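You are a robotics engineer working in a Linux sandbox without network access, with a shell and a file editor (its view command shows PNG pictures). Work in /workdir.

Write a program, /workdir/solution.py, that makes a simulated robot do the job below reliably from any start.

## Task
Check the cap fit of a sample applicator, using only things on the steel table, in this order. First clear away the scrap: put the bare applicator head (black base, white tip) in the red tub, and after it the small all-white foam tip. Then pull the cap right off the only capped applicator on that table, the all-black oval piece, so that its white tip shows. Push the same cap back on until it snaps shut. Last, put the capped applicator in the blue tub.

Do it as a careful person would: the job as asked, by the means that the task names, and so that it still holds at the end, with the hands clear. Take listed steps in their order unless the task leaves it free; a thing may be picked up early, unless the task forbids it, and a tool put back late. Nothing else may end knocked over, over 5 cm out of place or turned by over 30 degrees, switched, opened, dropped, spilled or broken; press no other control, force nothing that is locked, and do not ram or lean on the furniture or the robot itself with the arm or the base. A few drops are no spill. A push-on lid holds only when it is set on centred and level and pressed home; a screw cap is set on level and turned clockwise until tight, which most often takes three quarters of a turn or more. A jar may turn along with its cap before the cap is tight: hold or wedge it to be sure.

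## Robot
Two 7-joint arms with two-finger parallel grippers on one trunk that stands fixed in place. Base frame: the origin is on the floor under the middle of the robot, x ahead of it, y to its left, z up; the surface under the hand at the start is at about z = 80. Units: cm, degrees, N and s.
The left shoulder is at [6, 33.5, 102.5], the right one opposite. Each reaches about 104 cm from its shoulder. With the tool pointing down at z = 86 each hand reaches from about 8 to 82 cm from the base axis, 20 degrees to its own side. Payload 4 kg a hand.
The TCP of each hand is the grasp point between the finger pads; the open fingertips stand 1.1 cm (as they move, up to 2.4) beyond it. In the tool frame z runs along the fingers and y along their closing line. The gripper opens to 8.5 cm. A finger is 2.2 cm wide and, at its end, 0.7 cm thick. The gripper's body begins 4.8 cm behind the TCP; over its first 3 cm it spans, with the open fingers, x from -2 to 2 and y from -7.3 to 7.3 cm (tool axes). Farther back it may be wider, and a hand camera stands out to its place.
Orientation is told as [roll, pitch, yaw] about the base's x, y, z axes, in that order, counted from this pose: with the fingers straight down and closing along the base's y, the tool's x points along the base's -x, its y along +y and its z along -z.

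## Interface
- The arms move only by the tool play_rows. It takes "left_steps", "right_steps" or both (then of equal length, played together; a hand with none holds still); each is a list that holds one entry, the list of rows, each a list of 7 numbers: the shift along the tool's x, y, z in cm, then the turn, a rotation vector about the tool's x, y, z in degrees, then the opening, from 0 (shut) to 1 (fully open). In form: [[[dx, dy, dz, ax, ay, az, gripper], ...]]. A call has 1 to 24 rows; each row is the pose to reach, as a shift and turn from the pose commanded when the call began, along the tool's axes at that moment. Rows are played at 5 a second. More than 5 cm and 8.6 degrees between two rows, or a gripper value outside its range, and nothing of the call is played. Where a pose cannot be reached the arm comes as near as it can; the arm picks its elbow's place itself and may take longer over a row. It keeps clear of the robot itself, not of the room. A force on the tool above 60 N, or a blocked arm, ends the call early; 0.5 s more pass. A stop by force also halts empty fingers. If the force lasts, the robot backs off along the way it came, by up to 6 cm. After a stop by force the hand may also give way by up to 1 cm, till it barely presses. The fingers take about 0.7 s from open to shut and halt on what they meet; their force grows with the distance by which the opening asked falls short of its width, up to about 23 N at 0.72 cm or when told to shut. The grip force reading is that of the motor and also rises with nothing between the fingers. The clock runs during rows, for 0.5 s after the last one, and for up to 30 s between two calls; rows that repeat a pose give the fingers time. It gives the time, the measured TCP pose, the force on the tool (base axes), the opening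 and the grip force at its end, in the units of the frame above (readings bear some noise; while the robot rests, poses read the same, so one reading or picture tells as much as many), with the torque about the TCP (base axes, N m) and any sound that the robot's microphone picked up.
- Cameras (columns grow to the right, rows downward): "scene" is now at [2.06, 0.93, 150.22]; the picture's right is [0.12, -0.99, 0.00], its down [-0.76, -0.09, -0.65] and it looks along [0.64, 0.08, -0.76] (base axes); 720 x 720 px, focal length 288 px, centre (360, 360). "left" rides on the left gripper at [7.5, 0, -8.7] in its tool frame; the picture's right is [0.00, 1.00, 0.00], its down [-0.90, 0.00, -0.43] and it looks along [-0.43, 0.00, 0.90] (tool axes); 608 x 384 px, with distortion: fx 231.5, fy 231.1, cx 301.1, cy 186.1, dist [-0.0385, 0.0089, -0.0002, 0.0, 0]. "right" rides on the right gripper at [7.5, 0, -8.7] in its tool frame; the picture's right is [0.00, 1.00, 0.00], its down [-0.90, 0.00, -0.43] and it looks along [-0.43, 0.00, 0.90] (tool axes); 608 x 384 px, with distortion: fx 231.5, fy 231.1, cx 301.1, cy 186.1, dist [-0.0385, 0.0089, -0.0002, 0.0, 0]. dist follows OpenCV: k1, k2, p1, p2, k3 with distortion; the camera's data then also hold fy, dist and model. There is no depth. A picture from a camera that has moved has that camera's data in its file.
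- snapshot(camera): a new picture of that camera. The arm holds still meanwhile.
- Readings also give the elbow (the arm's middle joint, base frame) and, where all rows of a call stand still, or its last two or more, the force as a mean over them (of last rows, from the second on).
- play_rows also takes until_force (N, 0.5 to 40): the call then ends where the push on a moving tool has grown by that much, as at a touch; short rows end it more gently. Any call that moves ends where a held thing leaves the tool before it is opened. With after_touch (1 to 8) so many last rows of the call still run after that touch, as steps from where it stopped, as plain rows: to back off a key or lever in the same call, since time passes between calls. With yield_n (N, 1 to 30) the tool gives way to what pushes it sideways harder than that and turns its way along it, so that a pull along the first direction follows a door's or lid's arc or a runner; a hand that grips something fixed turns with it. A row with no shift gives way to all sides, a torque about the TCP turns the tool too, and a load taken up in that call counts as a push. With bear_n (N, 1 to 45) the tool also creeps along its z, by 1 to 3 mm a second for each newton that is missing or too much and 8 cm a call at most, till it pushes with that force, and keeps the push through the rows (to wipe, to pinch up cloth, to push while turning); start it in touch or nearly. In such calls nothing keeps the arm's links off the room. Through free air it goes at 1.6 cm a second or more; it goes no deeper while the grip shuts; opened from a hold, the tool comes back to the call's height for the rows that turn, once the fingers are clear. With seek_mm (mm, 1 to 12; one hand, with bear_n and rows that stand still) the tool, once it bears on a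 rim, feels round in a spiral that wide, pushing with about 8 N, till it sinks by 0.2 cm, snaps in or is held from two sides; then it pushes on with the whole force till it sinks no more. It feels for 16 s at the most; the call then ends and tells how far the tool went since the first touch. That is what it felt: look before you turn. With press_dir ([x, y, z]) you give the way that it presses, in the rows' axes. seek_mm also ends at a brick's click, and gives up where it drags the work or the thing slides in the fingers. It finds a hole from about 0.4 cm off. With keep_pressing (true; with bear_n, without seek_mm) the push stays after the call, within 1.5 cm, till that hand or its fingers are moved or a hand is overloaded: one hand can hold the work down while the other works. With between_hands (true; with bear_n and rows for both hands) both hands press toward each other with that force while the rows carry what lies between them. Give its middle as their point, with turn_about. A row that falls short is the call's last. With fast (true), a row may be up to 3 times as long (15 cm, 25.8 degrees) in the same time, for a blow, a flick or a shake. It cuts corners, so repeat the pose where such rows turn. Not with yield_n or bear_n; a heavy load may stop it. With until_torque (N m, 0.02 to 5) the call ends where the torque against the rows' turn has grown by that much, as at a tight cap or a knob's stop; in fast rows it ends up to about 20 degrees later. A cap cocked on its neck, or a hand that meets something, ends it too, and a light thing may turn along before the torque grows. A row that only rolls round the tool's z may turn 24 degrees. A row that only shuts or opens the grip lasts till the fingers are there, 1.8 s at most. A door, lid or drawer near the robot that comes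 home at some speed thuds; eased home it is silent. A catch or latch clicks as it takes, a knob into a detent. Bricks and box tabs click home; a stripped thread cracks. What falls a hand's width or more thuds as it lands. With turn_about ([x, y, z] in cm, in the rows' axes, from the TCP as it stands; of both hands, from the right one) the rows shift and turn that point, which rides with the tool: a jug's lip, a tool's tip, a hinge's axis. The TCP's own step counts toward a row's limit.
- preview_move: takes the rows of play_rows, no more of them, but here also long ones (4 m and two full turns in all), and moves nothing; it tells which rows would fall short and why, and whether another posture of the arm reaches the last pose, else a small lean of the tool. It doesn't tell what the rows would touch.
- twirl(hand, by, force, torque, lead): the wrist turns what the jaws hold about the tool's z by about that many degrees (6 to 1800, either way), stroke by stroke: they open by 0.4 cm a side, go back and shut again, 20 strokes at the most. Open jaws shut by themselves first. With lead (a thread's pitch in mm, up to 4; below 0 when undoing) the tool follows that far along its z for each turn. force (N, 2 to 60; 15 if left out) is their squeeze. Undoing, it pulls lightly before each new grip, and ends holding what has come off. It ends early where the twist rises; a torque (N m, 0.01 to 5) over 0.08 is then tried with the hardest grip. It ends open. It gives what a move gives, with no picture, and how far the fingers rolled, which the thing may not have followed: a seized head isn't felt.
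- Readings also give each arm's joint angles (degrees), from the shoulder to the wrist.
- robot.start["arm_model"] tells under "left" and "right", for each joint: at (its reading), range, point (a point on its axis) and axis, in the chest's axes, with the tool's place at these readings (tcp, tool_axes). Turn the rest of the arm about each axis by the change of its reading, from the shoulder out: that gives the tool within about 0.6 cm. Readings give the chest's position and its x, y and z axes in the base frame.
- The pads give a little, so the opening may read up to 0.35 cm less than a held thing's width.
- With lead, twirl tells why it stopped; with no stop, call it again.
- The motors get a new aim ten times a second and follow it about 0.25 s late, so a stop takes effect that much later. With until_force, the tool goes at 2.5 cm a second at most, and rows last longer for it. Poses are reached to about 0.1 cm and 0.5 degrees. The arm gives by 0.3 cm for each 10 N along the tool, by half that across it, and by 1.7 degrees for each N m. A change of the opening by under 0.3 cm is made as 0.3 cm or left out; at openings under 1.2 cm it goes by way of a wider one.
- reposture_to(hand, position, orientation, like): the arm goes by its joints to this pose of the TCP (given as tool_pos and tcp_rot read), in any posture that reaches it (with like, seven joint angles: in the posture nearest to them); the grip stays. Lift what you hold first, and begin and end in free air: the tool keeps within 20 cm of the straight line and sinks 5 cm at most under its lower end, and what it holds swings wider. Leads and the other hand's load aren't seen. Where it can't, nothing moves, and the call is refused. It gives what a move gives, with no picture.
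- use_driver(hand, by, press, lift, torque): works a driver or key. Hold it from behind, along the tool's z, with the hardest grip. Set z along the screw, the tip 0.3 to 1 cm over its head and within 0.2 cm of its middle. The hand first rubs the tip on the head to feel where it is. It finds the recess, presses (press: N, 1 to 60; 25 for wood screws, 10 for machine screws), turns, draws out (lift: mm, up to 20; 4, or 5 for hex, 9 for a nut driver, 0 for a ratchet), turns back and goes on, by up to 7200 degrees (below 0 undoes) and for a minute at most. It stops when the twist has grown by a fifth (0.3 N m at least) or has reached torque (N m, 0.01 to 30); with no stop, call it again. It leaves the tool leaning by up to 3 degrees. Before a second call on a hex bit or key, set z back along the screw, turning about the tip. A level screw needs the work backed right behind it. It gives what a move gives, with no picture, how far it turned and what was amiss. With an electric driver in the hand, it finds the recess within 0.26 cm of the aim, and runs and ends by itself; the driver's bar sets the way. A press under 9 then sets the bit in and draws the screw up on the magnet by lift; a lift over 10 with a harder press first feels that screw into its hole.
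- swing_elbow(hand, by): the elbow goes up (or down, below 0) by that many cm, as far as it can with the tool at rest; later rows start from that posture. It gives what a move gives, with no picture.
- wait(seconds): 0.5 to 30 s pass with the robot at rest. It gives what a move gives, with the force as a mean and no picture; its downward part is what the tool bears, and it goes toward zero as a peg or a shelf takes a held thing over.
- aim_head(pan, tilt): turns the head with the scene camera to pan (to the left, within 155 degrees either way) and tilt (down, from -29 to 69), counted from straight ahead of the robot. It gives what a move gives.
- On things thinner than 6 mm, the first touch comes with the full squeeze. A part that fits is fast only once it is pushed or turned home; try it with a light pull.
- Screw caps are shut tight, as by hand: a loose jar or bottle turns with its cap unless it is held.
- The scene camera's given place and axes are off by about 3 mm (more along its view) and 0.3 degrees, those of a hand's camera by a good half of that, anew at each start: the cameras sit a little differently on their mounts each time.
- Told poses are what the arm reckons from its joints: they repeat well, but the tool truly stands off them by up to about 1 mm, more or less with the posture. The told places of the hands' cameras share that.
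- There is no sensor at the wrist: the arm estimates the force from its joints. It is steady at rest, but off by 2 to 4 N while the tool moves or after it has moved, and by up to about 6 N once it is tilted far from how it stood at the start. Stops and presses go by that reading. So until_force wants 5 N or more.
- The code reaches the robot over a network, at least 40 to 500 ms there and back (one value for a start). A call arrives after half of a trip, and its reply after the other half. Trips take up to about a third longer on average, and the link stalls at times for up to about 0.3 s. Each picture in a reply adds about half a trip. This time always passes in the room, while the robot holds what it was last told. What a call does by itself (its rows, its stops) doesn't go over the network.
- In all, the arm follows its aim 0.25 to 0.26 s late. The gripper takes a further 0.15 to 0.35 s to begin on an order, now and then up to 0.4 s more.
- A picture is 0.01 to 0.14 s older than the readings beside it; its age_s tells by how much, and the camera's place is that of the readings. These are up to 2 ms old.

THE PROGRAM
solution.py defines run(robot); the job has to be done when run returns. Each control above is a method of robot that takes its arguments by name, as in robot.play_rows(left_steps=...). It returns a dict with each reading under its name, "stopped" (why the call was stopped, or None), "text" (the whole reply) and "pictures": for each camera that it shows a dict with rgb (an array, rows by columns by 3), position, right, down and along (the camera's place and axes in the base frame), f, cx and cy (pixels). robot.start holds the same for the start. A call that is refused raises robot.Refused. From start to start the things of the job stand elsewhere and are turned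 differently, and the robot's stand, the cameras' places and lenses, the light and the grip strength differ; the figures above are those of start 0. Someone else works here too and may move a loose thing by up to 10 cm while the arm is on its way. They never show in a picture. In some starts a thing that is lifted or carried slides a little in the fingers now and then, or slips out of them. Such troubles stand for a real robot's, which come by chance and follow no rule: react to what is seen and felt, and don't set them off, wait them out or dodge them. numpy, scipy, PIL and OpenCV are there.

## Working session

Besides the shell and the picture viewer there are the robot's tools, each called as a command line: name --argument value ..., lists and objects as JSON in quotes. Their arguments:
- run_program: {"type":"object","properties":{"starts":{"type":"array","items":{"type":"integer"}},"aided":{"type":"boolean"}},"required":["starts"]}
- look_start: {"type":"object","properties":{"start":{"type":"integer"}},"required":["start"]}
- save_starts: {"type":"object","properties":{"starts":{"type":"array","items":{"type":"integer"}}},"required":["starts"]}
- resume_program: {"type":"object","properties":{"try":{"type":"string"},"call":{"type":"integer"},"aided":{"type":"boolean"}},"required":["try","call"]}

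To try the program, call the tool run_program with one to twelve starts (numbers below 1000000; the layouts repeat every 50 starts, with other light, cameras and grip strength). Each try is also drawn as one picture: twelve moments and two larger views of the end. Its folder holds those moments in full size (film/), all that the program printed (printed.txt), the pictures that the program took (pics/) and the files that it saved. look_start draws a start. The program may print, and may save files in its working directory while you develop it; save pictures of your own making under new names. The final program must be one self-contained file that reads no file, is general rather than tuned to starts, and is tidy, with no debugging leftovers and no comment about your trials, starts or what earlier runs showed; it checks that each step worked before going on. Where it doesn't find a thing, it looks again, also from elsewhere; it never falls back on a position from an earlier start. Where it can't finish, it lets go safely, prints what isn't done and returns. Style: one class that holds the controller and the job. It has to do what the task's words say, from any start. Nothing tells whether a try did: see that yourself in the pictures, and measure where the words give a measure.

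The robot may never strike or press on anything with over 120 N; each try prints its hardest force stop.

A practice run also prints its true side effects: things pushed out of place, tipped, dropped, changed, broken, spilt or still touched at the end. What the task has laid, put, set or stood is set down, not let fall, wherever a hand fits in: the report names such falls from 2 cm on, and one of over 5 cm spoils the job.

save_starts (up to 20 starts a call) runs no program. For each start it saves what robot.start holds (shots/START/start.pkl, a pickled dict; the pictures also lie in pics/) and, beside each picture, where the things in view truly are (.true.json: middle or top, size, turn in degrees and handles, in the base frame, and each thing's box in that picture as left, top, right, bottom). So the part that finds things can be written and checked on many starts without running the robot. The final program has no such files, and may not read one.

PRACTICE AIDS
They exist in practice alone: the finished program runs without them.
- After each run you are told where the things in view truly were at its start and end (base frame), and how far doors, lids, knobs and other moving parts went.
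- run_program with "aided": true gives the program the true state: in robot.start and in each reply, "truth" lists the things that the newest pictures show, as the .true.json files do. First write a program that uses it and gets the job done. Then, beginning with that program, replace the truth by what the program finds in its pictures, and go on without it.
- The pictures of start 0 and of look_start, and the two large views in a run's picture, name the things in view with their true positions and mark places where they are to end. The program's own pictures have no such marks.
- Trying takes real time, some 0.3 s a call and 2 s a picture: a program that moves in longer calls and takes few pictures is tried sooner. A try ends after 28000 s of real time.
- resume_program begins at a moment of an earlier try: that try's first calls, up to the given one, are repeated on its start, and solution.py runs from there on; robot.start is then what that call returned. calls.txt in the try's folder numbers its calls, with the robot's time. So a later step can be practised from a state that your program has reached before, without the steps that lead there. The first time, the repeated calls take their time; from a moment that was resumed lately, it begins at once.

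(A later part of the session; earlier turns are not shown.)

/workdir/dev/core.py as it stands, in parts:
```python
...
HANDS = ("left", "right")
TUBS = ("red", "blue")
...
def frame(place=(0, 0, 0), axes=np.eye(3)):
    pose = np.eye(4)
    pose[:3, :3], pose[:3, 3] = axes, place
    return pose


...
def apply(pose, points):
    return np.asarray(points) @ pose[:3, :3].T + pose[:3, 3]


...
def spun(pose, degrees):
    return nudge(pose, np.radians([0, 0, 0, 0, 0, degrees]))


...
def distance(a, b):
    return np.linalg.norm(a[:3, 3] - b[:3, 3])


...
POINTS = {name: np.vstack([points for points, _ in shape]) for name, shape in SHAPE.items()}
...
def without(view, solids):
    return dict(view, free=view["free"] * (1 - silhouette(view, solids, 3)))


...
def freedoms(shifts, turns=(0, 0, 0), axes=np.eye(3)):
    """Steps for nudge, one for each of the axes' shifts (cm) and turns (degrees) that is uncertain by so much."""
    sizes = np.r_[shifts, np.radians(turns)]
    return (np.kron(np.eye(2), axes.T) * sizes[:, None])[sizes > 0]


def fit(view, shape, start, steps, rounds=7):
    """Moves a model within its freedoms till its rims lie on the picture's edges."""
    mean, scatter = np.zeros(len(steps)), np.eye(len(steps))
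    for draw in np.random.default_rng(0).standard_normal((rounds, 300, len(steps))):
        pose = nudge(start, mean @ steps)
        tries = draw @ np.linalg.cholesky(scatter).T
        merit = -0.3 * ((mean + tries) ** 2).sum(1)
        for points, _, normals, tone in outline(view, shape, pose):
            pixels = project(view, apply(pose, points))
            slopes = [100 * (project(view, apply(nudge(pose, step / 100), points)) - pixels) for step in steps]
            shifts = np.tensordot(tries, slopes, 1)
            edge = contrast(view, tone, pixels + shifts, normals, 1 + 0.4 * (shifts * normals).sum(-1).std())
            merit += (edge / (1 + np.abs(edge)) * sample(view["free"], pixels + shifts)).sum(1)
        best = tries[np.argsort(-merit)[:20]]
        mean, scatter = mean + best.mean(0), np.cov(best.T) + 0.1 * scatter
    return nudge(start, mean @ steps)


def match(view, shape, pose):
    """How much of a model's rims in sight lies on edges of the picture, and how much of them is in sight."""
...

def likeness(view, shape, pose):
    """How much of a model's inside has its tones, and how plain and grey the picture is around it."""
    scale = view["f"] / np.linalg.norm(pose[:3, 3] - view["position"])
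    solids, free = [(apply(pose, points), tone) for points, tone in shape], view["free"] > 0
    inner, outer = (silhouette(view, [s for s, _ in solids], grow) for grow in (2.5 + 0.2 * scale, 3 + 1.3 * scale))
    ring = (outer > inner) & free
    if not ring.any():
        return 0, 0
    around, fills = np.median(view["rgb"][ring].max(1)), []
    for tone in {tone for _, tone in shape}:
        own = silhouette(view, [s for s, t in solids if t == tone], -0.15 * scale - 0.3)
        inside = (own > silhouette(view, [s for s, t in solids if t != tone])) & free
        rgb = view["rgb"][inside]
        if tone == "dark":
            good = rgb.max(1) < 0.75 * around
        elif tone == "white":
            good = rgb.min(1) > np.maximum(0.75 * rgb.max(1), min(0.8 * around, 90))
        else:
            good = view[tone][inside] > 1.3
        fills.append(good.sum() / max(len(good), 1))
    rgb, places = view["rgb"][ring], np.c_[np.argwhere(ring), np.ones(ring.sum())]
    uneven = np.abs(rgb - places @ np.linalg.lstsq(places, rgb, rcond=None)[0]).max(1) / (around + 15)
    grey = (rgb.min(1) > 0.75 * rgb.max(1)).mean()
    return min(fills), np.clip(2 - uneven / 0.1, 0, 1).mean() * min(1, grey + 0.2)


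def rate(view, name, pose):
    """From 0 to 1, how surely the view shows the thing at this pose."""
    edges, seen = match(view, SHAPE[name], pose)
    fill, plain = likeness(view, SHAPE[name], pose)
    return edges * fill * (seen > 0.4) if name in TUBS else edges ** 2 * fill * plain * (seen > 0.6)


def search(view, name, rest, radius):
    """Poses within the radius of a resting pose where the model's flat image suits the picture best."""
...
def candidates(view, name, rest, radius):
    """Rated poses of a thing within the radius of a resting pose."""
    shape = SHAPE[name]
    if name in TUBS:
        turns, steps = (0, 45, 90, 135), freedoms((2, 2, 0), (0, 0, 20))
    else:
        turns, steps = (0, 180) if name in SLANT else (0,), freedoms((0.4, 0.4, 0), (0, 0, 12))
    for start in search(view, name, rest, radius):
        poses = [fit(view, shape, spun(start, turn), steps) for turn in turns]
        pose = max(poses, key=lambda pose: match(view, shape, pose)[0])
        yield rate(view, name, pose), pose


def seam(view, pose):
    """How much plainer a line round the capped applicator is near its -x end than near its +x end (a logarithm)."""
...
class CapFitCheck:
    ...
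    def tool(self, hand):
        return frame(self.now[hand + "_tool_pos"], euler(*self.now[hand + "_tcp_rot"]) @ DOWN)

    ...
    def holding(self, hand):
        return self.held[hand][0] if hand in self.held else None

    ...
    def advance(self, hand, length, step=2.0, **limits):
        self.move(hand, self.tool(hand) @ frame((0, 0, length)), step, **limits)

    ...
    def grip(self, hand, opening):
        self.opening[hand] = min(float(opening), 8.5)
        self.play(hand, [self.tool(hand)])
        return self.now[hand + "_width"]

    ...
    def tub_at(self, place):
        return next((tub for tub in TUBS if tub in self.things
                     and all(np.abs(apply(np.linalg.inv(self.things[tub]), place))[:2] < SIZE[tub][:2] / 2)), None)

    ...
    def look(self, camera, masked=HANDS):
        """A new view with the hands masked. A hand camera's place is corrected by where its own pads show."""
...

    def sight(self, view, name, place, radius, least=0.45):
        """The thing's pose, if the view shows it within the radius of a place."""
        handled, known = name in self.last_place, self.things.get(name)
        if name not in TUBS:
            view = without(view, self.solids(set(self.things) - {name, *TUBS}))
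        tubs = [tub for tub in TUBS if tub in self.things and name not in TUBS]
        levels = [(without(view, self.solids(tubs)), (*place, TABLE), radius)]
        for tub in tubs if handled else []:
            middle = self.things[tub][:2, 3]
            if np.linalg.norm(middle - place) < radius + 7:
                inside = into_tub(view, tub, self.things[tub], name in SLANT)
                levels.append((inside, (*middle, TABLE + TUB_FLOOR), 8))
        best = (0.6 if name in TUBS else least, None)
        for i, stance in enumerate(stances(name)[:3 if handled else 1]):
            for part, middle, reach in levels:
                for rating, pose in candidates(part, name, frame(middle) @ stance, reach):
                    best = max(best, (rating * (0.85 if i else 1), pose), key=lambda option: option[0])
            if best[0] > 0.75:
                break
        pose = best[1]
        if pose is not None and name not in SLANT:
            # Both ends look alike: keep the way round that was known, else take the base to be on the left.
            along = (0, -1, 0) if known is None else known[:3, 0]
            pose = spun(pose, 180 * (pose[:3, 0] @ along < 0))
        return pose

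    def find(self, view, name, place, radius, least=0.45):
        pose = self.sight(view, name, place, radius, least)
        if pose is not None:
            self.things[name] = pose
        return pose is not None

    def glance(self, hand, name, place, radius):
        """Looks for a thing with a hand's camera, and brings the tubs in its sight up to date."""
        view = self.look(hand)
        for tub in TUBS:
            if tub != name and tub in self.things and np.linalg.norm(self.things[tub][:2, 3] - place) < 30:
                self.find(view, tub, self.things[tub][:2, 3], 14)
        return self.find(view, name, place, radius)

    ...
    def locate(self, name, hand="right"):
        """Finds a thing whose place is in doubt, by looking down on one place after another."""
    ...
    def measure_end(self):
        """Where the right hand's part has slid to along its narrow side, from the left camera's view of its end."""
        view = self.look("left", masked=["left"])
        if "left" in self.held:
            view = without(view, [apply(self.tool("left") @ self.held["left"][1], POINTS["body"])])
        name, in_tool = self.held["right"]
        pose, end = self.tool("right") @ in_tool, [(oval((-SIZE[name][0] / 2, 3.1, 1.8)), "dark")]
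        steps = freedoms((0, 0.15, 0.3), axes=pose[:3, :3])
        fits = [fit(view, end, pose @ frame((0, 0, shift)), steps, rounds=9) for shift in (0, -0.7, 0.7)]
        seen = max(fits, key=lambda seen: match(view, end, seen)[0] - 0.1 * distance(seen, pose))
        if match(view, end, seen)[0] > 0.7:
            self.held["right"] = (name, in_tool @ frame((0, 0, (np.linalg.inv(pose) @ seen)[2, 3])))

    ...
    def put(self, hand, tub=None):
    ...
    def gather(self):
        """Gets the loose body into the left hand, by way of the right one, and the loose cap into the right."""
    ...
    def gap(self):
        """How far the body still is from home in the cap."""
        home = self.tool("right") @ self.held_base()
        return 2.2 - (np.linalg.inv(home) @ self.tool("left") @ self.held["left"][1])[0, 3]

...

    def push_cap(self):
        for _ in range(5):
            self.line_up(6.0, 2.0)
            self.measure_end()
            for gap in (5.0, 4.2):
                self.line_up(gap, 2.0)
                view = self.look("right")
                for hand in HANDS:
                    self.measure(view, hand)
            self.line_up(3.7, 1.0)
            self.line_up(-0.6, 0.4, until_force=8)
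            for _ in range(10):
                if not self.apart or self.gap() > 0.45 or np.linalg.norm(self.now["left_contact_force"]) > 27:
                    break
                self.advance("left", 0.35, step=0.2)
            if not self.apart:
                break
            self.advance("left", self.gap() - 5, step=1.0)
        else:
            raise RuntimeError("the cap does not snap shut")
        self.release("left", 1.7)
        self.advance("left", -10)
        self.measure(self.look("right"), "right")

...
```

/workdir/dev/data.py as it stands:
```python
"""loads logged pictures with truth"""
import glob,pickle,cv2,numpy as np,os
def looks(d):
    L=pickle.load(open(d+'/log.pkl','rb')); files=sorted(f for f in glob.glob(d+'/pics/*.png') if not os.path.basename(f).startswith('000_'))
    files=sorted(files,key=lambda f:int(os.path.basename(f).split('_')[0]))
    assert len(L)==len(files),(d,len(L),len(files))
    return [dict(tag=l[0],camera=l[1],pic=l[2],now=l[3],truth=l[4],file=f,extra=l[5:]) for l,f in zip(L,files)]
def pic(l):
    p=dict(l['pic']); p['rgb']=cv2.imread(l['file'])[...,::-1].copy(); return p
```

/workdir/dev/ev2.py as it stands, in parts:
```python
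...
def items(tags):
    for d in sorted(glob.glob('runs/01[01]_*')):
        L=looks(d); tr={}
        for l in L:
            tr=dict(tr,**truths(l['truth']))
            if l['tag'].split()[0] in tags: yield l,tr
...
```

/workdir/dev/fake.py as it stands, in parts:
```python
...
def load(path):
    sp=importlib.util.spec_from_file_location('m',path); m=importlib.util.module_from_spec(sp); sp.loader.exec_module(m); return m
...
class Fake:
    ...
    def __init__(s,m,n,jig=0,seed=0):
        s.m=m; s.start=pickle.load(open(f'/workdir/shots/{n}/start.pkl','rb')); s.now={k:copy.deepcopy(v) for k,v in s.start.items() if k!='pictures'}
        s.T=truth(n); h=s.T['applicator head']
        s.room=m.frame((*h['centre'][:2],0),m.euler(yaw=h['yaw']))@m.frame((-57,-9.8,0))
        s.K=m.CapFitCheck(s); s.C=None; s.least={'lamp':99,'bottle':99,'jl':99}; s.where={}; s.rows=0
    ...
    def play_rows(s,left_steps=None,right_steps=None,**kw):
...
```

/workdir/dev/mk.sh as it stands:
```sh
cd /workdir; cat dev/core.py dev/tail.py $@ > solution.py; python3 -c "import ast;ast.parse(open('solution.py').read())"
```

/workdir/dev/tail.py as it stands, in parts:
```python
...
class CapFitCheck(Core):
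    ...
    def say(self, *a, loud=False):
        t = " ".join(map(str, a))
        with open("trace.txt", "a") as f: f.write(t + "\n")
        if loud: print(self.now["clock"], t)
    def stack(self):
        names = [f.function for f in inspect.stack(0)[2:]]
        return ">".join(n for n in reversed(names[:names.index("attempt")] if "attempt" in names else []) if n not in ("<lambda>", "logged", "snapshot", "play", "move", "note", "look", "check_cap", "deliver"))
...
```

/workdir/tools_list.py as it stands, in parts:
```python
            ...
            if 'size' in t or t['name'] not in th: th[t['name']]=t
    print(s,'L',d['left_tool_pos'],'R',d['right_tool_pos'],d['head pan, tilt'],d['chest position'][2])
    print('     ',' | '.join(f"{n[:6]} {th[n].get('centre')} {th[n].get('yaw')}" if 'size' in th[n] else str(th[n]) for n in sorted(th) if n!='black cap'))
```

```bash
cd /workdir && python3 - <<'EOF'
s=open('dev/core.py').read()
def rep(a,b):
    global s
    assert s.count(a)==1,(s.count(a),a)
    s=s.replace(a,b)
rep('''    for start in search(view, name, rest, radius):
        poses = [fit(view, shape, spun(start, turn), steps) for turn in turns]
        pose = max(poses, key=lambda pose: match(view, shape, pose)[0])
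        yield rate(view, name, pose), pose
''','''    for start in search(view, name, rest, radius):
        edges, pose = best_fit(view, shape, [spun(start, turn) for turn in turns], steps)
        if name in TUBS and edges > 0.5:  # the fit can slide where a wall is out of sight
            starts = [pose @ frame((x, y, 0)) for x, y in ((0, 0), (1.5, 0), (-1.5, 0), (0, 1.5), (0, -1.5))]
            pose = best_fit(view, shape, starts, steps / 4)[1]
        yield rate(view, name, pose), pose
''')
rep('''def likeness(view, shape, pose):''','''def best_fit(view, shape, starts, steps, rounds=7):
    """The match and the pose of the best among the fits from several starts."""
    poses = [fit(view, shape, start, steps, rounds) for start in starts]
    return best_of((match(view, shape, pose)[0], pose) for pose in poses)


def likeness(view, shape, pose):''')
rep('''def fit(view, shape, start''','''def fit(view, shape, start''')
s=s.replace('return best_of((match(view, shape, pose)[0], pose) for pose in poses)','return max(((match(view, shape, pose)[0], pose) for pose in poses), key=lambda option: option[0])')
rep('''        steps = freedoms((0, 0.15, 0.3), axes=pose[:3, :3])
        fits = [fit(view, end, pose @ frame((0, 0, shift)), steps, rounds=9) for shift in (0, -0.7, 0.7)]
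        seen = max(fits, key=lambda seen: match(view, end, seen)[0] - 0.1 * distance(seen, pose))
        if match(view, end, seen)[0] > 0.7:
''','''        starts = [pose @ frame((0, 0, shift)) for shift in (0, -0.7, 0.7)]
        edges, seen = best_fit(view, end, starts, freedoms((0, 0.15, 0.3), axes=pose[:3, :3]), rounds=9)
        if edges > 0.7:
''')
rep("best = (0.6 if name in TUBS else least, None)","best = (max(least, 0.6) if name in TUBS else least, None)")
rep('''        pose = self.sight(view, name, place, radius, least)
        if pose is not None:
            self.things[name] = pose
        return pose is not None
''','''        pose = self.sight(view, name, place, radius, least)
        if pose is None:
            return False
        if name in TUBS and name in self.things and distance(pose, self.things[name]) > 2:
            carried = pose @ np.linalg.inv(self.things[name])  # what lies in a tub moves with it
            self.things.update({part: carried @ at for part, at in self.things.items() if self.tub_at(at[:3, 3]) == name})
        self.things[name] = pose
        return True
''')
rep('''        view = self.look(hand)
        for tub in TUBS:
            if tub != name and tub in self.things and np.linalg.norm(self.things[tub][:2, 3] - place) < 30:
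                self.find(view, tub, self.things[tub][:2, 3], 14)
''','''        view = without(self.look(hand), self.loads(HANDS))
        for tub in set(TUBS) - {name}:
            if tub not in self.things:
                self.find(view, tub, place, 30, 0.75)
            elif np.linalg.norm(self.things[tub][:2, 3] - place) < 30:
                self.find(view, tub, self.things[tub][:2, 3], 14, 0.75)
''')
rep('''    def sight(self, view''','''    def loads(self, hands):
        return [apply(self.tool(hand) @ in_tool, POINTS[name])
                for hand, (name, in_tool) in self.held.items() if hand in hands]

    def sight(self, view''')
rep('''        view = self.look("left", masked=["left"])
        if "left" in self.held:
            view = without(view, [apply(self.tool("left") @ self.held["left"][1], POINTS["body"])])
''','''        view = without(self.look("left", masked=["left"]), self.loads(["left"]))
''')
rep('''    def push_cap(self):
        for _ in range(5):
''','''    def turn_cap(self):
        """Sets the cap down, to be taken again the other way round."""
        self.advance("left", -4.0)
        self.put("right")
        self.things["cap"] = spun(self.things["cap"], 180)
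        self.gather()

    def push_cap(self):
        shut_out = 0  # how often the tip has met the cap's end instead of going in
        for _ in range(7):
''')
rep('''            self.advance("left", self.gap() - 5, step=1.0)
''','''            shut_out += self.gap() > 2.7
            self.advance("left", self.gap() - 6, step=1.0)
            if shut_out == 2:
                shut_out = 0
                self.turn_cap()
''')
s=s.replace("for tub in set(TUBS) - {name}:","for tub in (tub for tub in TUBS if tub != name):")
open('dev/core.py','w').write(s)
EOF
cat > dev/mkfault.py <<'EOF'
import pickle,sys
F=eval(sys.argv[1])
T={tuple(pickle.load(open(f'/workdir/shots/{n}/start.pkl','rb'))['left_tool_pos']):f for n,f in F.items()}
open('/workdir/dev/fault.py','w').write('''
FAULTS = %r
Logged = CapFitCheck
class CapFitCheck(Logged):
    """practice only: opens the fingers at chosen moments, to exercise the recovery"""
    def __init__(self, robot):
        super().__init__(robot)
        self.faults = list(FAULTS[min(FAULTS, key=lambda k: np.linalg.norm(np.subtract(k, robot.start["left_tool_pos"])))])
        print("faults", self.faults)
    def fail(self, hand):
        w = self.now[hand + "_width"]
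        self.robot.play_rows(**{hand + "_steps": [[[0] * 6 + [(w + 1.2) / 8.5]]]})
        self.say("FAULT drop", self.holding(hand), loud=True)
        self.grip(hand, self.opening[hand])
    def play(self, hand, path, **limits):
        where = self.stack()
        for f in self.faults[:1]:
            if isinstance(f, tuple) and self.holding(f[0]) == f[1] and f[2] in where:
                self.faults.pop(0)
                k = int(len(path) * f[3])
                super().play(hand, path[:k], **limits)
                if len(f) > 4:
                    try: self.fail(f[0])
                    except RuntimeError: pass
                    self.fail(f[4])
                self.fail(f[0])
        return super().play(hand, path, **limits)
    def pick(self, hand, name, in_line=False):
        if self.faults[:1] == ["reverse " + name]:
            self.faults.pop(0)
            if name not in self.things: self.locate(name)
            self.things[name] = spun(self.things[name], 180); self.say("FAULT reverse", name, loud=True)
        return super().pick(hand, name, in_line)
''' % T)
EOF
python3 dev/mkfault.py "{0:[('right','head','lower>travel',0.4),('right','foam','lower>travel',0.3),'reverse capped',('right','cap','push_cap',0),'reverse cap',('right','capped','lower>travel',0.3)], 3:[('right','capped','meet',0.5),('left','body','push_cap',0)]}" && sh dev/mk.sh dev/fault.py
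```

```text
(no output)
```

run_program --starts '[0,3]' --aided true

```text
start 0: the program ran to its end; ended at 366 s after 179 calls; force stops 0; side effects: none; picture: runs/018_start0/film.png
truly, at the start (base frame, cm): applicator head middle [57.0, 9.8, 80.7], turned 0.0 degrees; reject tub middle [81.6, 12.8, 82.5], turned 57.0 degrees; spare white tip middle [63.0, 3.0, 80.6], turned 0.0 degrees; capped applicator middle [57.0, -10.2, 80.9], turned 0.0 degrees; sample tub middle [73.4, -13.9, 82.5], turned 38.0 degrees; black cap middle [57.0, -10.9, 80.9], turned 0.0 degrees
truly, at the end (base frame, cm): applicator head middle [81.5, 12.4, 81.1], turned -35.0 degrees; reject tub middle [81.6, 12.8, 82.5], turned 57.0 degrees; capped applicator middle [73.4, -14.1, 81.3], turned -137.0 degrees; sample tub middle [73.4, -13.9, 82.5], turned 38.0 degrees; empty tray middle [65.6, -58.0, 80.7], turned -90.0 degrees
truly, parts that move: inspection lamp switch slides from 0 (shut) to 2 (open) mm: -0 at the start, -0 to -0 on the way, -0 at the end; spray bottle trigger turns from 0 (shut) to 20 (open) degrees: -0 at the start, -0 to -0 on the way, -0 at the end
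faults [('right', 'head', 'lower>travel', 0.4), ('right', 'foam', 'lower>travel', 0.3), 'reverse capped', ('right', 'cap', 'push_cap', 0), 'reverse cap', ('right', 'capped', 'lower>travel', 0.3)]
29.3 FAULT drop head
32.3 TROUBLE the head slipped out of the right hand #12
85.8 FAULT drop foam
88.6 TROUBLE the foam slipped out of the right hand #38
125.4 FAULT reverse capped
163.7      measure capped [0.59, -0.12, 0.0] yaw -0.0 match [0.84, 0.62] err [-0.09, 0.09, 0.03]
174.4 FAULT drop cap
178.3 TROUBLE the cap slipped out of the right hand #80
192.9 FAULT reverse cap
320.0 FAULT drop capped
323.0 TROUBLE the capped slipped out of the right hand #156
calls 175 pics 37 cpu 44 apart False seam [-2.02]

start 3: the program ran to its end; ended at 277 s after 152 calls; force stops 0; side effects: none; picture: runs/018_start3/film.png
truly, at the start (base frame, cm): applicator head middle [62.0, 9.8, 80.7], turned 0.0 degrees; reject tub middle [84.1, 14.8, 82.5], turned -18.0 degrees; spare white tip middle [68.0, 3.0, 80.6], turned 0.0 degrees; capped applicator middle [62.0, -10.2, 80.9], turned 0.0 degrees; sample tub middle [61.9, -23.8, 82.5], turned -138.0 degrees; black cap middle [62.0, -10.9, 80.9], turned 0.0 degrees
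truly, at the end (base frame, cm): applicator head middle [87.7, 15.3, 81.1], turned -29.0 degrees; reject tub middle [84.1, 14.8, 82.5], turned -18.0 degrees; spare white tip middle [84.2, 16.9, 81.0], turned -60.0 degrees; capped applicator middle [61.5, -23.5, 81.3], turned -135.0 degrees; sample tub middle [61.9, -23.8, 82.5], turned -138.0 degrees; black cap middle [62.0, -24.0, 81.3], turned 45.0 degrees; empty tray middle [70.6, -58.0, 80.7], turned -90.0 degrees
truly, parts that move: spray bottle trigger turns from 0 (shut) to 20 (open) degrees: -0 at the start, -0 to -0 on the way, -0 at the end; inspection lamp switch slides from 0 (shut) to 2 (open) mm: -0 at the start, -0 to -0 on the way, -0 at the end
faults [('right', 'capped', 'meet', 0.5), ('left', 'body', 'push_cap', 0)]
81.2 FAULT drop capped
84.4 TROUBLE the capped slipped out of the right hand #45
121.7 FAULT drop body
124.2 TROUBLE the body slipped out of the left hand #69
139.7      sight body None ratings [0.09, 0.08, 0.06] err None #77
calls 150 pics 32 cpu 35 apart False seam [2.53, 2.57]
```

```bash
cd /workdir && cut -c1-190 runs/018_start0/trace.txt | grep -v -E "sight (red|blue)" | sed -n '14,30p;62,112p'
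```

```text
10 27.2 pick>pick>rise r [57.1, 9.3, 90.5] [0.0, 10.0, -91.0] w 3.08 g 22.4 F 0.9  head@r[-1.2, -0.1, 1.7]  
11 29.3 put>lower>travel r [64.4, 8.3, 90.5] [-0.0, 21.0, -102.0] w 3.08 g 22.9 F 0.6  head@r[-1.2, -0.1, 1.7]  
FAULT drop head
12 32.3 put>lower>travel>fail>grip r [64.4, 8.3, 90.6] [0.0, 21.0, -102.0] w 0.0 g 16.0 F 0.7  head@r[-2.6, -1.9, 9.6]  
TROUBLE the head slipped out of the right hand #12
13 33.7 withdraw>grip r [64.4, 8.3, 90.6] [0.0, 21.0, -102.0] w 3.48 g 0.0 F 0.7   
14 35.7 locate>travel r [62.1, 3.9, 96.4] [0.0, 15.0, -120.0] w 8.52 g 0.1 F 1.4   
15   look right locate>glance
     sight head ([62.7, 9.6, 80.7], -104, 'up', [-0.2, 0.0, 1.0]) ratings [0.95, 0.21, 0.11] err 0.11 #15
16 40.8 pick>pick>approach>travel r [62.6, 9.2, 90.5] [0.0, 10.0, -104.0] w 4.64 g 0.1 F 2.1   
17   look right pick>pick>approach>confirm>glance
     sight head ([62.8, 9.6, 80.7], -103, 'up', [-0.2, 0.0, 1.0]) ratings [0.98, 0.2, 0.0] err 0.11 #17
18 43.5 pick>pick>approach>travel r [62.7, 9.2, 90.5] [-0.0, 10.0, -103.0] w 4.64 g 0.1 F 1.9   
19 47.6 pick>pick r [63.0, 10.6, 82.5] [-0.0, 10.0, -103.0] w 4.64 g 0.1 F 0.5   
20 49.7 pick>pick>grip r [63.0, 10.7, 82.6] [0.0, 10.0, -103.0] w 3.08 g 22.6 F 0.6   
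21 51.6 pick>pick>rise r [62.7, 9.3, 90.5] [-0.0, 10.0, -103.0] w 3.08 g 23.1 F 1.6  head@r[-1.2, -0.1, 1.6]  
22 54.5 put>lower>travel r [77.6, 6.3, 90.5] [0.0, 40.0, -120.0] w 3.08 g 22.6 F 1.9  head@r[-1.2, -0.1, 1.7]  
48 114.3 put>lower>travel r [77.0, 4.9, 90.6] [0.0, 40.0, -120.0] w 1.68 g 8.0 F 1.2  foam@r[-0.2, -0.1, 1.9]  
49   look right put>lower>confirm>glance
50 117.2 put>lower>travel r [78.6, 10.8, 90.4] [0.0, 40.0, -150.0] w 1.68 g 8.1 F 1.4  foam@r[-0.2, -0.2, 1.8]  
51 118.8 put>lower r [83.6, 13.8, 88.8] [-0.0, 40.0, -150.0] w 1.68 g 8.2 F 1.4  foam@r[-0.2, -0.2, 1.8]  
52 121.9 put>lower r [83.8, 13.8, 83.3] [-0.0, 40.0, -150.0] w 1.68 g 7.8 F 2.1  foam@r[-0.2, -0.1, 1.8]  
53   look right put>lower>inside
54 123.6 put>let_go>release>grip r [83.8, 13.8, 83.4] [0.0, 40.0, -150.0] w 2.88 g 0.1 F 2.0   
55 125.4 put>let_go>rise r [78.5, 10.7, 90.5] [0.0, 40.0, -150.0] w 2.88 g 0.0 F 2.0   
56   look right put>glance
     sight foam ([85.3, 15.2, 81.0], -161, 'up', [-0.1, 0.0, 1.0]) ratings [0.94, 0.39, 0.31] err 0.16 #56
FAULT reverse capped
57 131.3 pull_cap>pick>pick>approach>travel r [56.2, -9.1, 90.6] [0.0, -0.0, 90.0] w 4.56 g 0.1 F 0.9   
58   look right pull_cap>pick>pick>approach>confirm>glance
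     sight capped ([56.9, -10.3, 80.9], 90, 'up', [0.0, 0.0, 1.0]) ratings [0.96, 0.06, 0.0] err 0.21 #58
59 133.1 pull_cap>pick>pick>approach>travel r [57.0, -9.6, 90.5] [0.0, 0.0, 90.0] w 4.56 g 0.0 F 1.9   
60 134.5 pull_cap>pick>pick>approach r [56.8, -9.6, 85.4] [-0.0, 0.0, 90.0] w 4.56 g 0.1 F 0.6   
61   look right pull_cap>pick>pick>approach
62 136.4 pull_cap>pick>pick>approach>rise r [56.9, -9.5, 90.6] [-0.0, 0.0, 90.0] w 4.56 g 0.2 F 1.5   
63 141.5 pull_cap>pick>pick>approach>travel r [57.1, -10.7, 90.4] [-0.0, -0.0, -108.0] w 4.56 g 0.1 F 1.5   
64 142.9 pull_cap>pick>pick>approach>travel r [57.2, -10.8, 90.5] [0.0, -0.0, -84.0] w 4.56 g 0.1 F 2.1   
65 146.9 pull_cap>pick>pick r [57.2, -10.8, 82.4] [0.0, 0.0, -84.0] w 4.56 g 0.0 F 1.6   
66 149.0 pull_cap>pick>pick>grip r [57.2, -10.7, 82.4] [0.0, 0.0, -84.0] w 3.12 g 22.7 F 1.6   
67 150.8 pull_cap>pick>pick>rise r [57.2, -10.8, 90.5] [0.0, 0.0, -84.0] w 3.12 g 22.6 F 1.5  capped@r[0.2, -0.0, 1.4]  
68 154.4 pull_cap>take_base>meet>travel r [57.2, -5.2, 89.6] [25.0, 3.0, -60.0] w 3.12 g 22.6 F 1.6  capped@r[0.2, 0.1, 1.5]  
69 159.3 pull_cap>take_base>meet>travel l [42.6, 35.8, 93.1] [22.0, 6.0, 147.0] w 3.52 g 0.0 F 2.0  capped@r[0.2, 0.0, 1.5]  
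70 163.7 pull_cap>take_base>meet>travel l [50.2, 8.2, 92.1] [86.0, 25.0, -152.0] w 3.52 g 0.1 F 3.3  capped@r[0.2, 0.1, 1.5]  
71   look right pull_cap>take_base
     measure capped [0.59, -0.12, 0.0] yaw -0.0 match [0.84, 0.62] err [-0.09, 0.09, 0.03]
72 166.1 pull_cap>take_base l [53.8, 1.5, 88.7] [87.0, 25.0, -151.0] w 3.52 g 0.1 F 2.0  capped@r[0.2, 0.1, 1.5]  
73   look left pull_cap>take_base>measure_end>measure_end
     end capped -0.01 match [0.81, 1.0] cal [[-0.34, 0.11, 0.13]] err [-0.04, 0.17, 0.01]
     measure capped [0.0, -0.0, -0.0] yaw -0.0 match [0.84, 0.62] err [-0.04, 0.17, 0.01]
74 167.8 pull_cap>take_base l [54.6, 0.3, 88.5] [87.0, 25.0, -151.0] w 3.52 g 0.1 F 3.3  capped@r[0.2, 0.1, 1.5]  
75 169.4 pull_cap>take_base l [55.4, -1.0, 88.5] [87.0, 25.0, -152.0] w 3.52 g 0.1 F 2.7  capped@r[0.3, -0.0, 1.5]  
76 171.0 pull_cap>take_base>grip l [55.4, -1.0, 88.5] [87.0, 25.0, -152.0] w 1.84 g 23.0 F 3.2  capped@r[0.2, 0.0, 1.5]  
77 172.8 pull_cap>advance l [54.6, 0.3, 88.6] [87.0, 25.0, -152.0] w 1.84 g 23.0 F 1.2  capped@r[0.2, -0.0, 1.5] body@l[0.0, 0.0, 3.9] gap1.5/-0.00 pop 
78 174.4 pull_cap>advance l [52.6, 3.8, 88.8] [87.0, 25.0, -152.0] w 1.84 g 22.6 F 2.0  cap@r[-0.2, -0.0, 1.5] body@l[0.1, 0.0, 4.0] gap5.5/1.51  
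79   look right pull_cap
     measure body [0.01, -0.0, 0.0] yaw -0.8 match [0.93, 0.7] err [-0.04, 0.12, 0.01]
FAULT drop cap
80 178.3 push_cap>line_up>fail>grip r [57.1, -5.2, 89.6] [25.0, 3.0, -60.0] w 0.0 g 18.9 F 1.4  cap@r[0.7, -1.2, 9.0] body@l[0.1, 0.0, 3.9] gap8.6/5.53  
TROUBLE the cap slipped out of the right hand #80
81 179.9 withdraw>grip r [57.1, -5.2, 89.6] [25.0, 3.0, -60.0] w 3.48 g 0.0 F 1.4  body@l[0.1, 0.0, 3.9]  
82 181.3 withdraw>advance l [50.2, 8.1, 89.0] [87.0, 25.0, -152.0] w 1.84 g 22.7 F 2.1  body@l[0.1, -0.1, 3.9]  
83 182.2 withdraw>rise l [50.1, 8.0, 90.5] [86.0, 25.0, -152.0] w 1.84 g 22.5 F 2.6  body@l[0.1, -0.0, 4.0]  
84 183.3 withdraw>rise r [56.7, -5.6, 90.4] [25.0, 3.0, -60.0] w 3.48 g 0.0 F 1.2  body@l[0.1, 0.0, 4.0]  
85 188.7 gather>pick>locate>park>travel l [40.3, 44.9, 106.9] [0.0, 0.0, -180.0] w 1.84 g 22.6 F 2.1  body@l[-0.0, 0.0, 3.9]  
86 192.9 gather>pick>locate>travel r [53.9, -7.3, 96.5] [-0.0, 15.0, -150.0] w 8.48 g 0.1 F 2.7  body@l[0.0, -0.0, 4.0]  
87   look right gather>pick>locate>glance
     sight cap ([58.8, -2.9, 80.9], -125, 'up', [0.0, 0.0, 1.0]) ratings [0.98, 0.22, 0.05] err 0.13 #87
FAULT reverse cap
```

View /workdir/runs/018_start0/film.png

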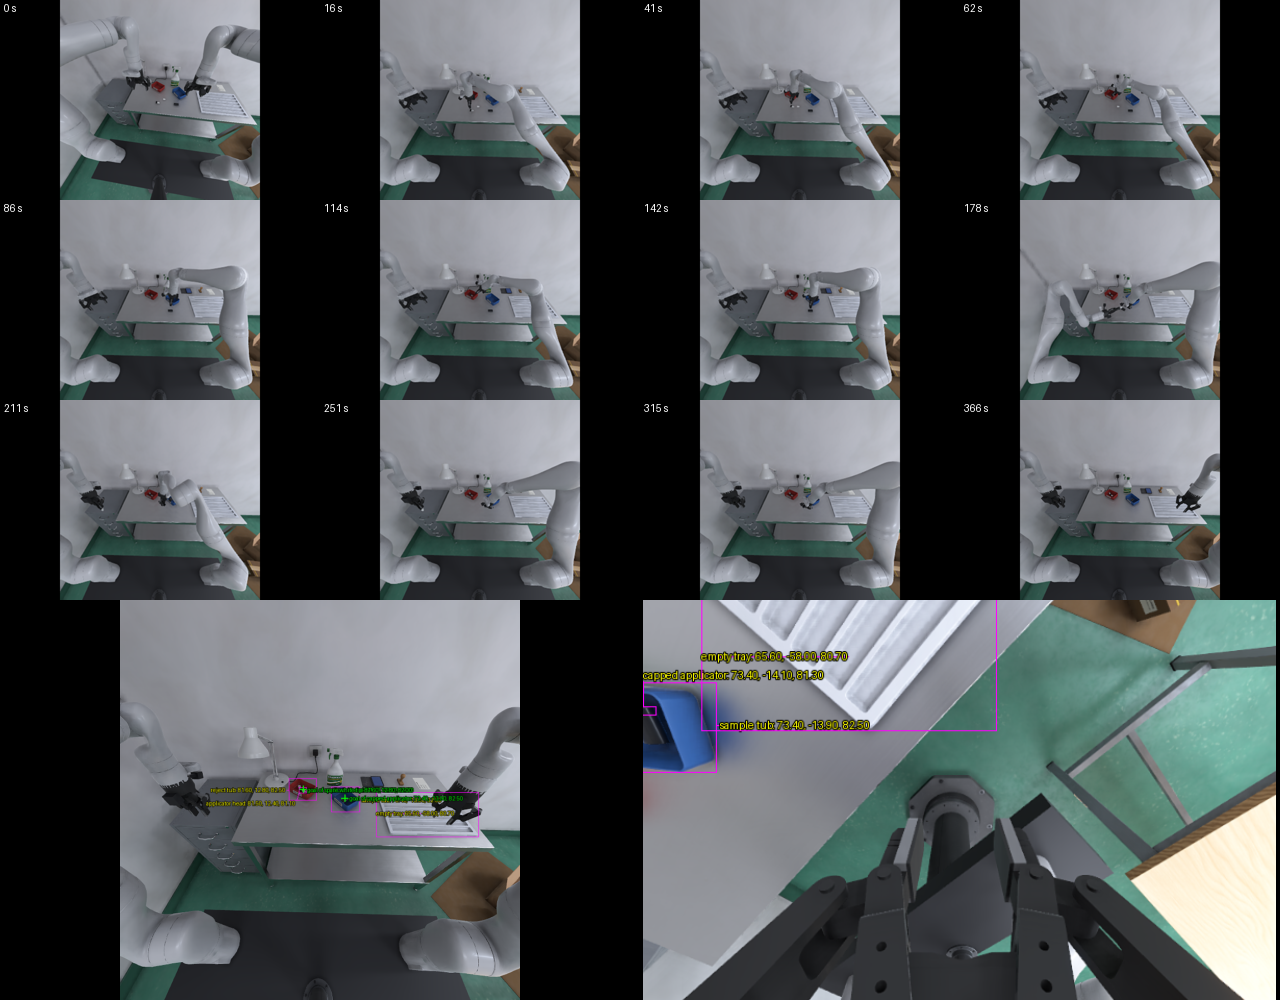

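```bash
cd /workdir && cut -c1-190 runs/018_start3/trace.txt | grep -v -E "sight (red|blue)" | sed -n '/FAULT drop body/,$p' | sed -n 1,66p; OMP_NUM_THREADS=1 python3 dev/pv.py 018_start3 77 300 600 1
```

```text
FAULT drop body
69 124.2 push_cap>line_up>fail>grip l [57.9, 3.0, 88.6] [87.0, 25.0, -136.0] w 0.0 g 23.9 F 4.1  cap@r[0.3, -0.1, 1.5] body@l[-5.0, -5.2, 19.7] gap11.4/5.61  
TROUBLE the body slipped out of the left hand #69
70 125.5 withdraw>grip l [57.9, 3.0, 88.6] [87.0, 25.0, -136.0] w 3.48 g 0.1 F 4.1  cap@r[0.3, -0.1, 1.5]  
71 126.7 withdraw>advance l [54.7, 6.2, 88.9] [87.0, 25.0, -136.0] w 3.48 g 0.2 F 3.4  cap@r[0.3, -0.1, 1.5]  
72 127.4 withdraw>rise l [54.7, 6.2, 90.4] [87.0, 25.0, -136.0] w 3.48 g 0.1 F 4.0  cap@r[0.3, -0.1, 1.5]  
73 128.2 withdraw>rise r [64.6, -5.1, 90.5] [25.0, 3.0, -45.0] w 3.08 g 33.0 F 0.5  cap@r[0.3, -0.1, 1.5]  
74 133.9 gather>locate>park>travel l [42.1, 39.8, 93.0] [14.0, 4.0, 155.0] w 3.48 g 0.1 F 0.7  cap@r[0.3, 0.0, 1.5]  
75 137.1 gather>locate>park>travel l [39.5, 46.5, 106.9] [0.0, 0.0, -180.0] w 3.48 g 0.1 F 0.8  cap@r[0.3, 0.0, 1.5]  
76 139.7 gather>locate>travel r [60.7, -4.1, 96.3] [0.0, 15.0, -90.0] w 3.08 g 32.6 F 0.7  cap@r[0.4, 0.0, 1.5]  
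77   look right gather>locate>glance
     sight body None ratings [0.09, 0.08, 0.06] err None #77
78 144.4 gather>locate>search_places>scene_view>park>travel r [39.6, -45.7, 107.0] [0.0, -0.0, 180.0] w 3.08 g 32.7 F 1.0  cap@r[0.3, -0.0, 1.4]  
79 145.4 gather>locate>search_places>scene_view r [39.6, -45.6, 107.0] [0.0, -0.0, 180.0] w 3.08 g 32.7 F 0.9  cap@r[0.3, 0.0, 1.5]  
80   look scene gather>locate>search_places>scene_view
     sight body ([71.0, -12.2, 80.7], 64, 'up', [-0.2, 0.0, 1.0]) ratings [0.97, 0.25, 0.18] err 1.13 #80
81 150.6 gather>locate>travel r [67.2, -10.0, 96.5] [-0.0, 15.0, 150.0] w 3.08 g 32.9 F 3.0  cap@r[0.3, 0.1, 1.4]  
82   look right gather>locate>glance
     sight body ([70.0, -12.2, 80.7], 69, 'up', [-0.2, 0.0, 1.0]) ratings [0.95, 0.19, 0.17] err 0.14 #82
83 153.1 gather>put>lower>travel r [62.8, -6.0, 90.7] [0.0, 0.0, 150.0] w 3.08 g 32.7 F 1.7  cap@r[0.4, 0.0, 1.5]  
84 153.8 gather>put>lower r [62.8, -6.1, 88.3] [0.0, 0.0, 150.0] w 3.08 g 32.9 F 1.2  cap@r[0.4, 0.0, 1.5]  
85 156.8 gather>put>lower r [62.6, -6.1, 82.6] [-0.0, -0.0, 150.0] w 3.08 g 32.7 F 1.2  cap@r[0.3, -0.0, 1.5]  
86 158.4 gather>put>let_go>release>grip r [62.6, -6.0, 82.6] [-0.0, -0.0, 150.0] w 3.89 g 0.1 F 0.8   
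87 159.8 gather>put>let_go>rise r [62.7, -6.0, 90.5] [-0.0, -0.0, 150.0] w 3.89 g 0.0 F 2.1   
88   look right gather>put>glance
     sight cap ([63.1, -6.3, 80.9], 150, 'up', [0.0, 0.0, 1.0]) ratings [0.87, 0.04, 0.02] err 0.24 #88
89 163.2 gather>pick>pick>approach>travel r [69.7, -13.2, 90.5] [0.0, 0.0, 69.0] w 4.6 g 0.1 F 2.1   
90   look right gather>pick>pick>approach>confirm>glance
     sight body ([70.0, -12.5, 80.7], 69, 'up', [-0.2, 0.0, 1.0]) ratings [0.98, 0.24, 0.02] err 0.19 #90
91 165.2 gather>pick>pick>approach>travel r [69.7, -13.4, 90.6] [-0.0, 0.0, 69.0] w 4.6 g 0.0 F 1.5   
92 169.1 gather>pick>pick r [69.6, -13.4, 82.4] [-0.0, 0.0, 69.0] w 4.6 g 0.0 F 1.8   
93 170.5 gather>pick>pick>grip r [69.6, -13.4, 82.4] [-0.0, 0.0, 69.0] w 3.08 g 33.1 F 1.9   
94 172.0 gather>pick>pick>rise r [69.6, -13.5, 90.5] [-0.0, 0.0, 69.0] w 3.08 g 32.8 F 1.5  body@r[-1.3, 0.0, 1.6]  
95 177.6 gather>take_base>meet>travel r [62.8, -10.2, 93.5] [-0.0, 0.0, -152.0] w 3.08 g 32.7 F 1.3  body@r[-1.3, 0.0, 1.7]  
96 181.6 gather>take_base>meet>travel r [63.2, 4.9, 89.8] [25.0, -5.0, -48.0] w 3.08 g 32.7 F 0.9  body@r[-1.3, 0.0, 1.6]  
97 186.2 gather>take_base>meet>travel l [39.5, 46.4, 93.6] [0.0, -0.0, -47.0] w 3.48 g 0.1 F 0.9  body@r[-1.3, -0.0, 1.6]  
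98 190.8 gather>take_base>meet>travel l [51.5, 21.0, 92.4] [-68.0, -20.0, 26.0] w 3.48 g 0.0 F 2.9  body@r[-1.3, -0.0, 1.6]  
99 192.4 gather>take_base>meet>travel l [54.7, 14.3, 92.2] [-87.0, -25.0, 44.0] w 3.48 g 0.1 F 3.5  body@r[-1.3, -0.0, 1.6]  
100   look right gather>take_base
     measure body [0.4, -0.06, 0.0] yaw -0.0 match [0.94, 0.66] err [-0.17, 0.03, 0.09]
101 193.9 gather>take_base l [59.8, 9.1, 88.8] [-87.0, -25.0, 44.0] w 3.48 g 0.1 F 2.2  body@r[-1.3, -0.0, 1.6]  
102   look left gather>take_base>measure_end>measure_end
     end body 0.07 match [0.72, 1.0] cal [[0.11, -0.1, -0.12]] err [-0.17, 0.04, 0.03]
     measure body [-0.07, 0.0, 0.0] yaw -0.0 match [0.94, 0.66] err [-0.11, 0.04, 0.03]
103 195.1 gather>take_base l [60.7, 8.1, 88.8] [-86.0, -25.0, 44.0] w 3.48 g 0.1 F 3.3  body@r[-1.3, -0.0, 1.6]  
104 196.5 gather>take_base l [61.8, 7.0, 88.6] [-86.0, -25.0, 43.0] w 3.48 g 0.0 F 3.3  body@r[-1.3, -0.0, 1.6]  
105 197.8 gather>take_base>grip l [61.8, 7.1, 88.7] [-86.0, -25.0, 43.0] w 1.84 g 33.1 F 3.6  body@r[-1.3, 0.0, 1.7]  
106 199.0 gather>release>grip r [63.2, 5.0, 89.9] [25.0, -5.0, -49.0] w 4.56 g 0.0 F 1.3  body@l[-0.1, 0.0, 3.9]  
107 200.1 gather>advance r [61.3, 3.8, 94.4] [25.0, -5.0, -49.0] w 4.56 g 0.0 F 1.2  body@l[-0.0, 0.0, 4.0]  
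108 201.5 gather>advance l [56.2, 12.7, 89.2] [-86.0, -25.0, 43.0] w 1.84 g 32.4 F 4.1  body@l[-0.0, 0.0, 3.9]  
109 202.2 gather>pick>pick>park>rise l [56.2, 12.6, 90.4] [-86.0, -25.0, 43.0] w 1.84 g 33.4 F 3.2  body@l[-0.0, 0.0, 3.9]  
110 208.5 gather>pick>pick>park>travel l [39.5, 46.4, 107.0] [-0.0, 0.0, 0.0] w 1.84 g 33.0 F 0.9  body@l[-0.1, -0.0, 4.0]  
111 213.3 gather>pick>pick>approach>travel r [62.6, -4.8, 91.0] [3.0, -1.0, 171.0] w 4.56 g 0.0 F 0.8  body@l[-0.1, -0.0, 4.0]  
112 214.5 gather>pick>pick>approach>travel r [62.8, -6.1, 90.5] [0.0, -0.0, 150.0] w 4.56 g 0.1 F 2.0  body@l[-0.1, -0.0, 4.0]  
113   look right gather>pick>pick>approach>confirm>glance
     sight cap ([63.1, -6.3, 80.9], 150, 'up', [0.0, 0.0, 1.0]) ratings [0.88, 0.01, 0.0] err 0.22 #113
114 216.2 gather>pick>pick>approach>travel r [62.7, -6.0, 90.4] [-0.0, 0.0, 150.0] w 4.56 g 0.0 F 2.3  body@l[-0.1, -0.0, 4.0]  
115 220.0 gather>pick>pick r [62.8, -6.2, 82.4] [0.0, -0.0, 150.0] w 4.56 g 0.0 F 1.6  body@l[-0.1, -0.0, 4.0]  
116 221.7 gather>pick>pick>grip r [62.8, -6.2, 82.4] [0.0, 0.0, 150.0] w 3.08 g 33.1 F 1.5  body@l[-0.1, -0.0, 4.0]  
117 223.2 gather>pick>pick>rise r [62.8, -6.1, 90.5] [0.0, -0.0, 150.0] w 3.08 g 32.6 F 1.6  body@l[-0.1, -0.0, 4.0] cap@r[0.2, -0.0, 1.5] gap58.5/-47.39  
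118 228.8 gather>meet>travel r [64.0, -8.9, 89.8] [24.0, 3.0, -74.0] w 3.08 g 32.6 F 1.8  body@l[-0.1, -0.0, 4.0] cap@r[0.2, -0.1, 1.5] gap61.3/-47.38  
119 229.8 gather>meet>travel r [64.1, -9.1, 89.7] [26.0, 3.0, -60.0] w 3.08 g 32.9 F 2.1  body@l[-0.1, -0.0, 4.0] cap@r[0.1, 0.0, 1.5] gap61.5/59.54  
120 233.9 gather>meet>travel l [57.0, 4.2, 92.0] [-87.0, -25.0, 28.0] w 1.84 g 32.8 F 3.1  body@l[-0.1, 0.0, 3.9] cap@r[0.1, -0.0, 1.4] gap10.8/60.00  
121 235.9 push_cap>line_up l [59.2, 0.8, 88.9] [-87.0, -25.0, 29.0] w 1.84 g 32.9 F 3.0  body@l[-0.1, 0.0, 4.0] cap@r[0.1, -0.1, 1.5] gap6.2/10.23  
122   look left push_cap>measure_end>measure_end
     end cap 0.1 match [1.0, 0.77] cal [[0.11, -0.1, -0.12]] err [0.22, -0.07, -0.05]
```

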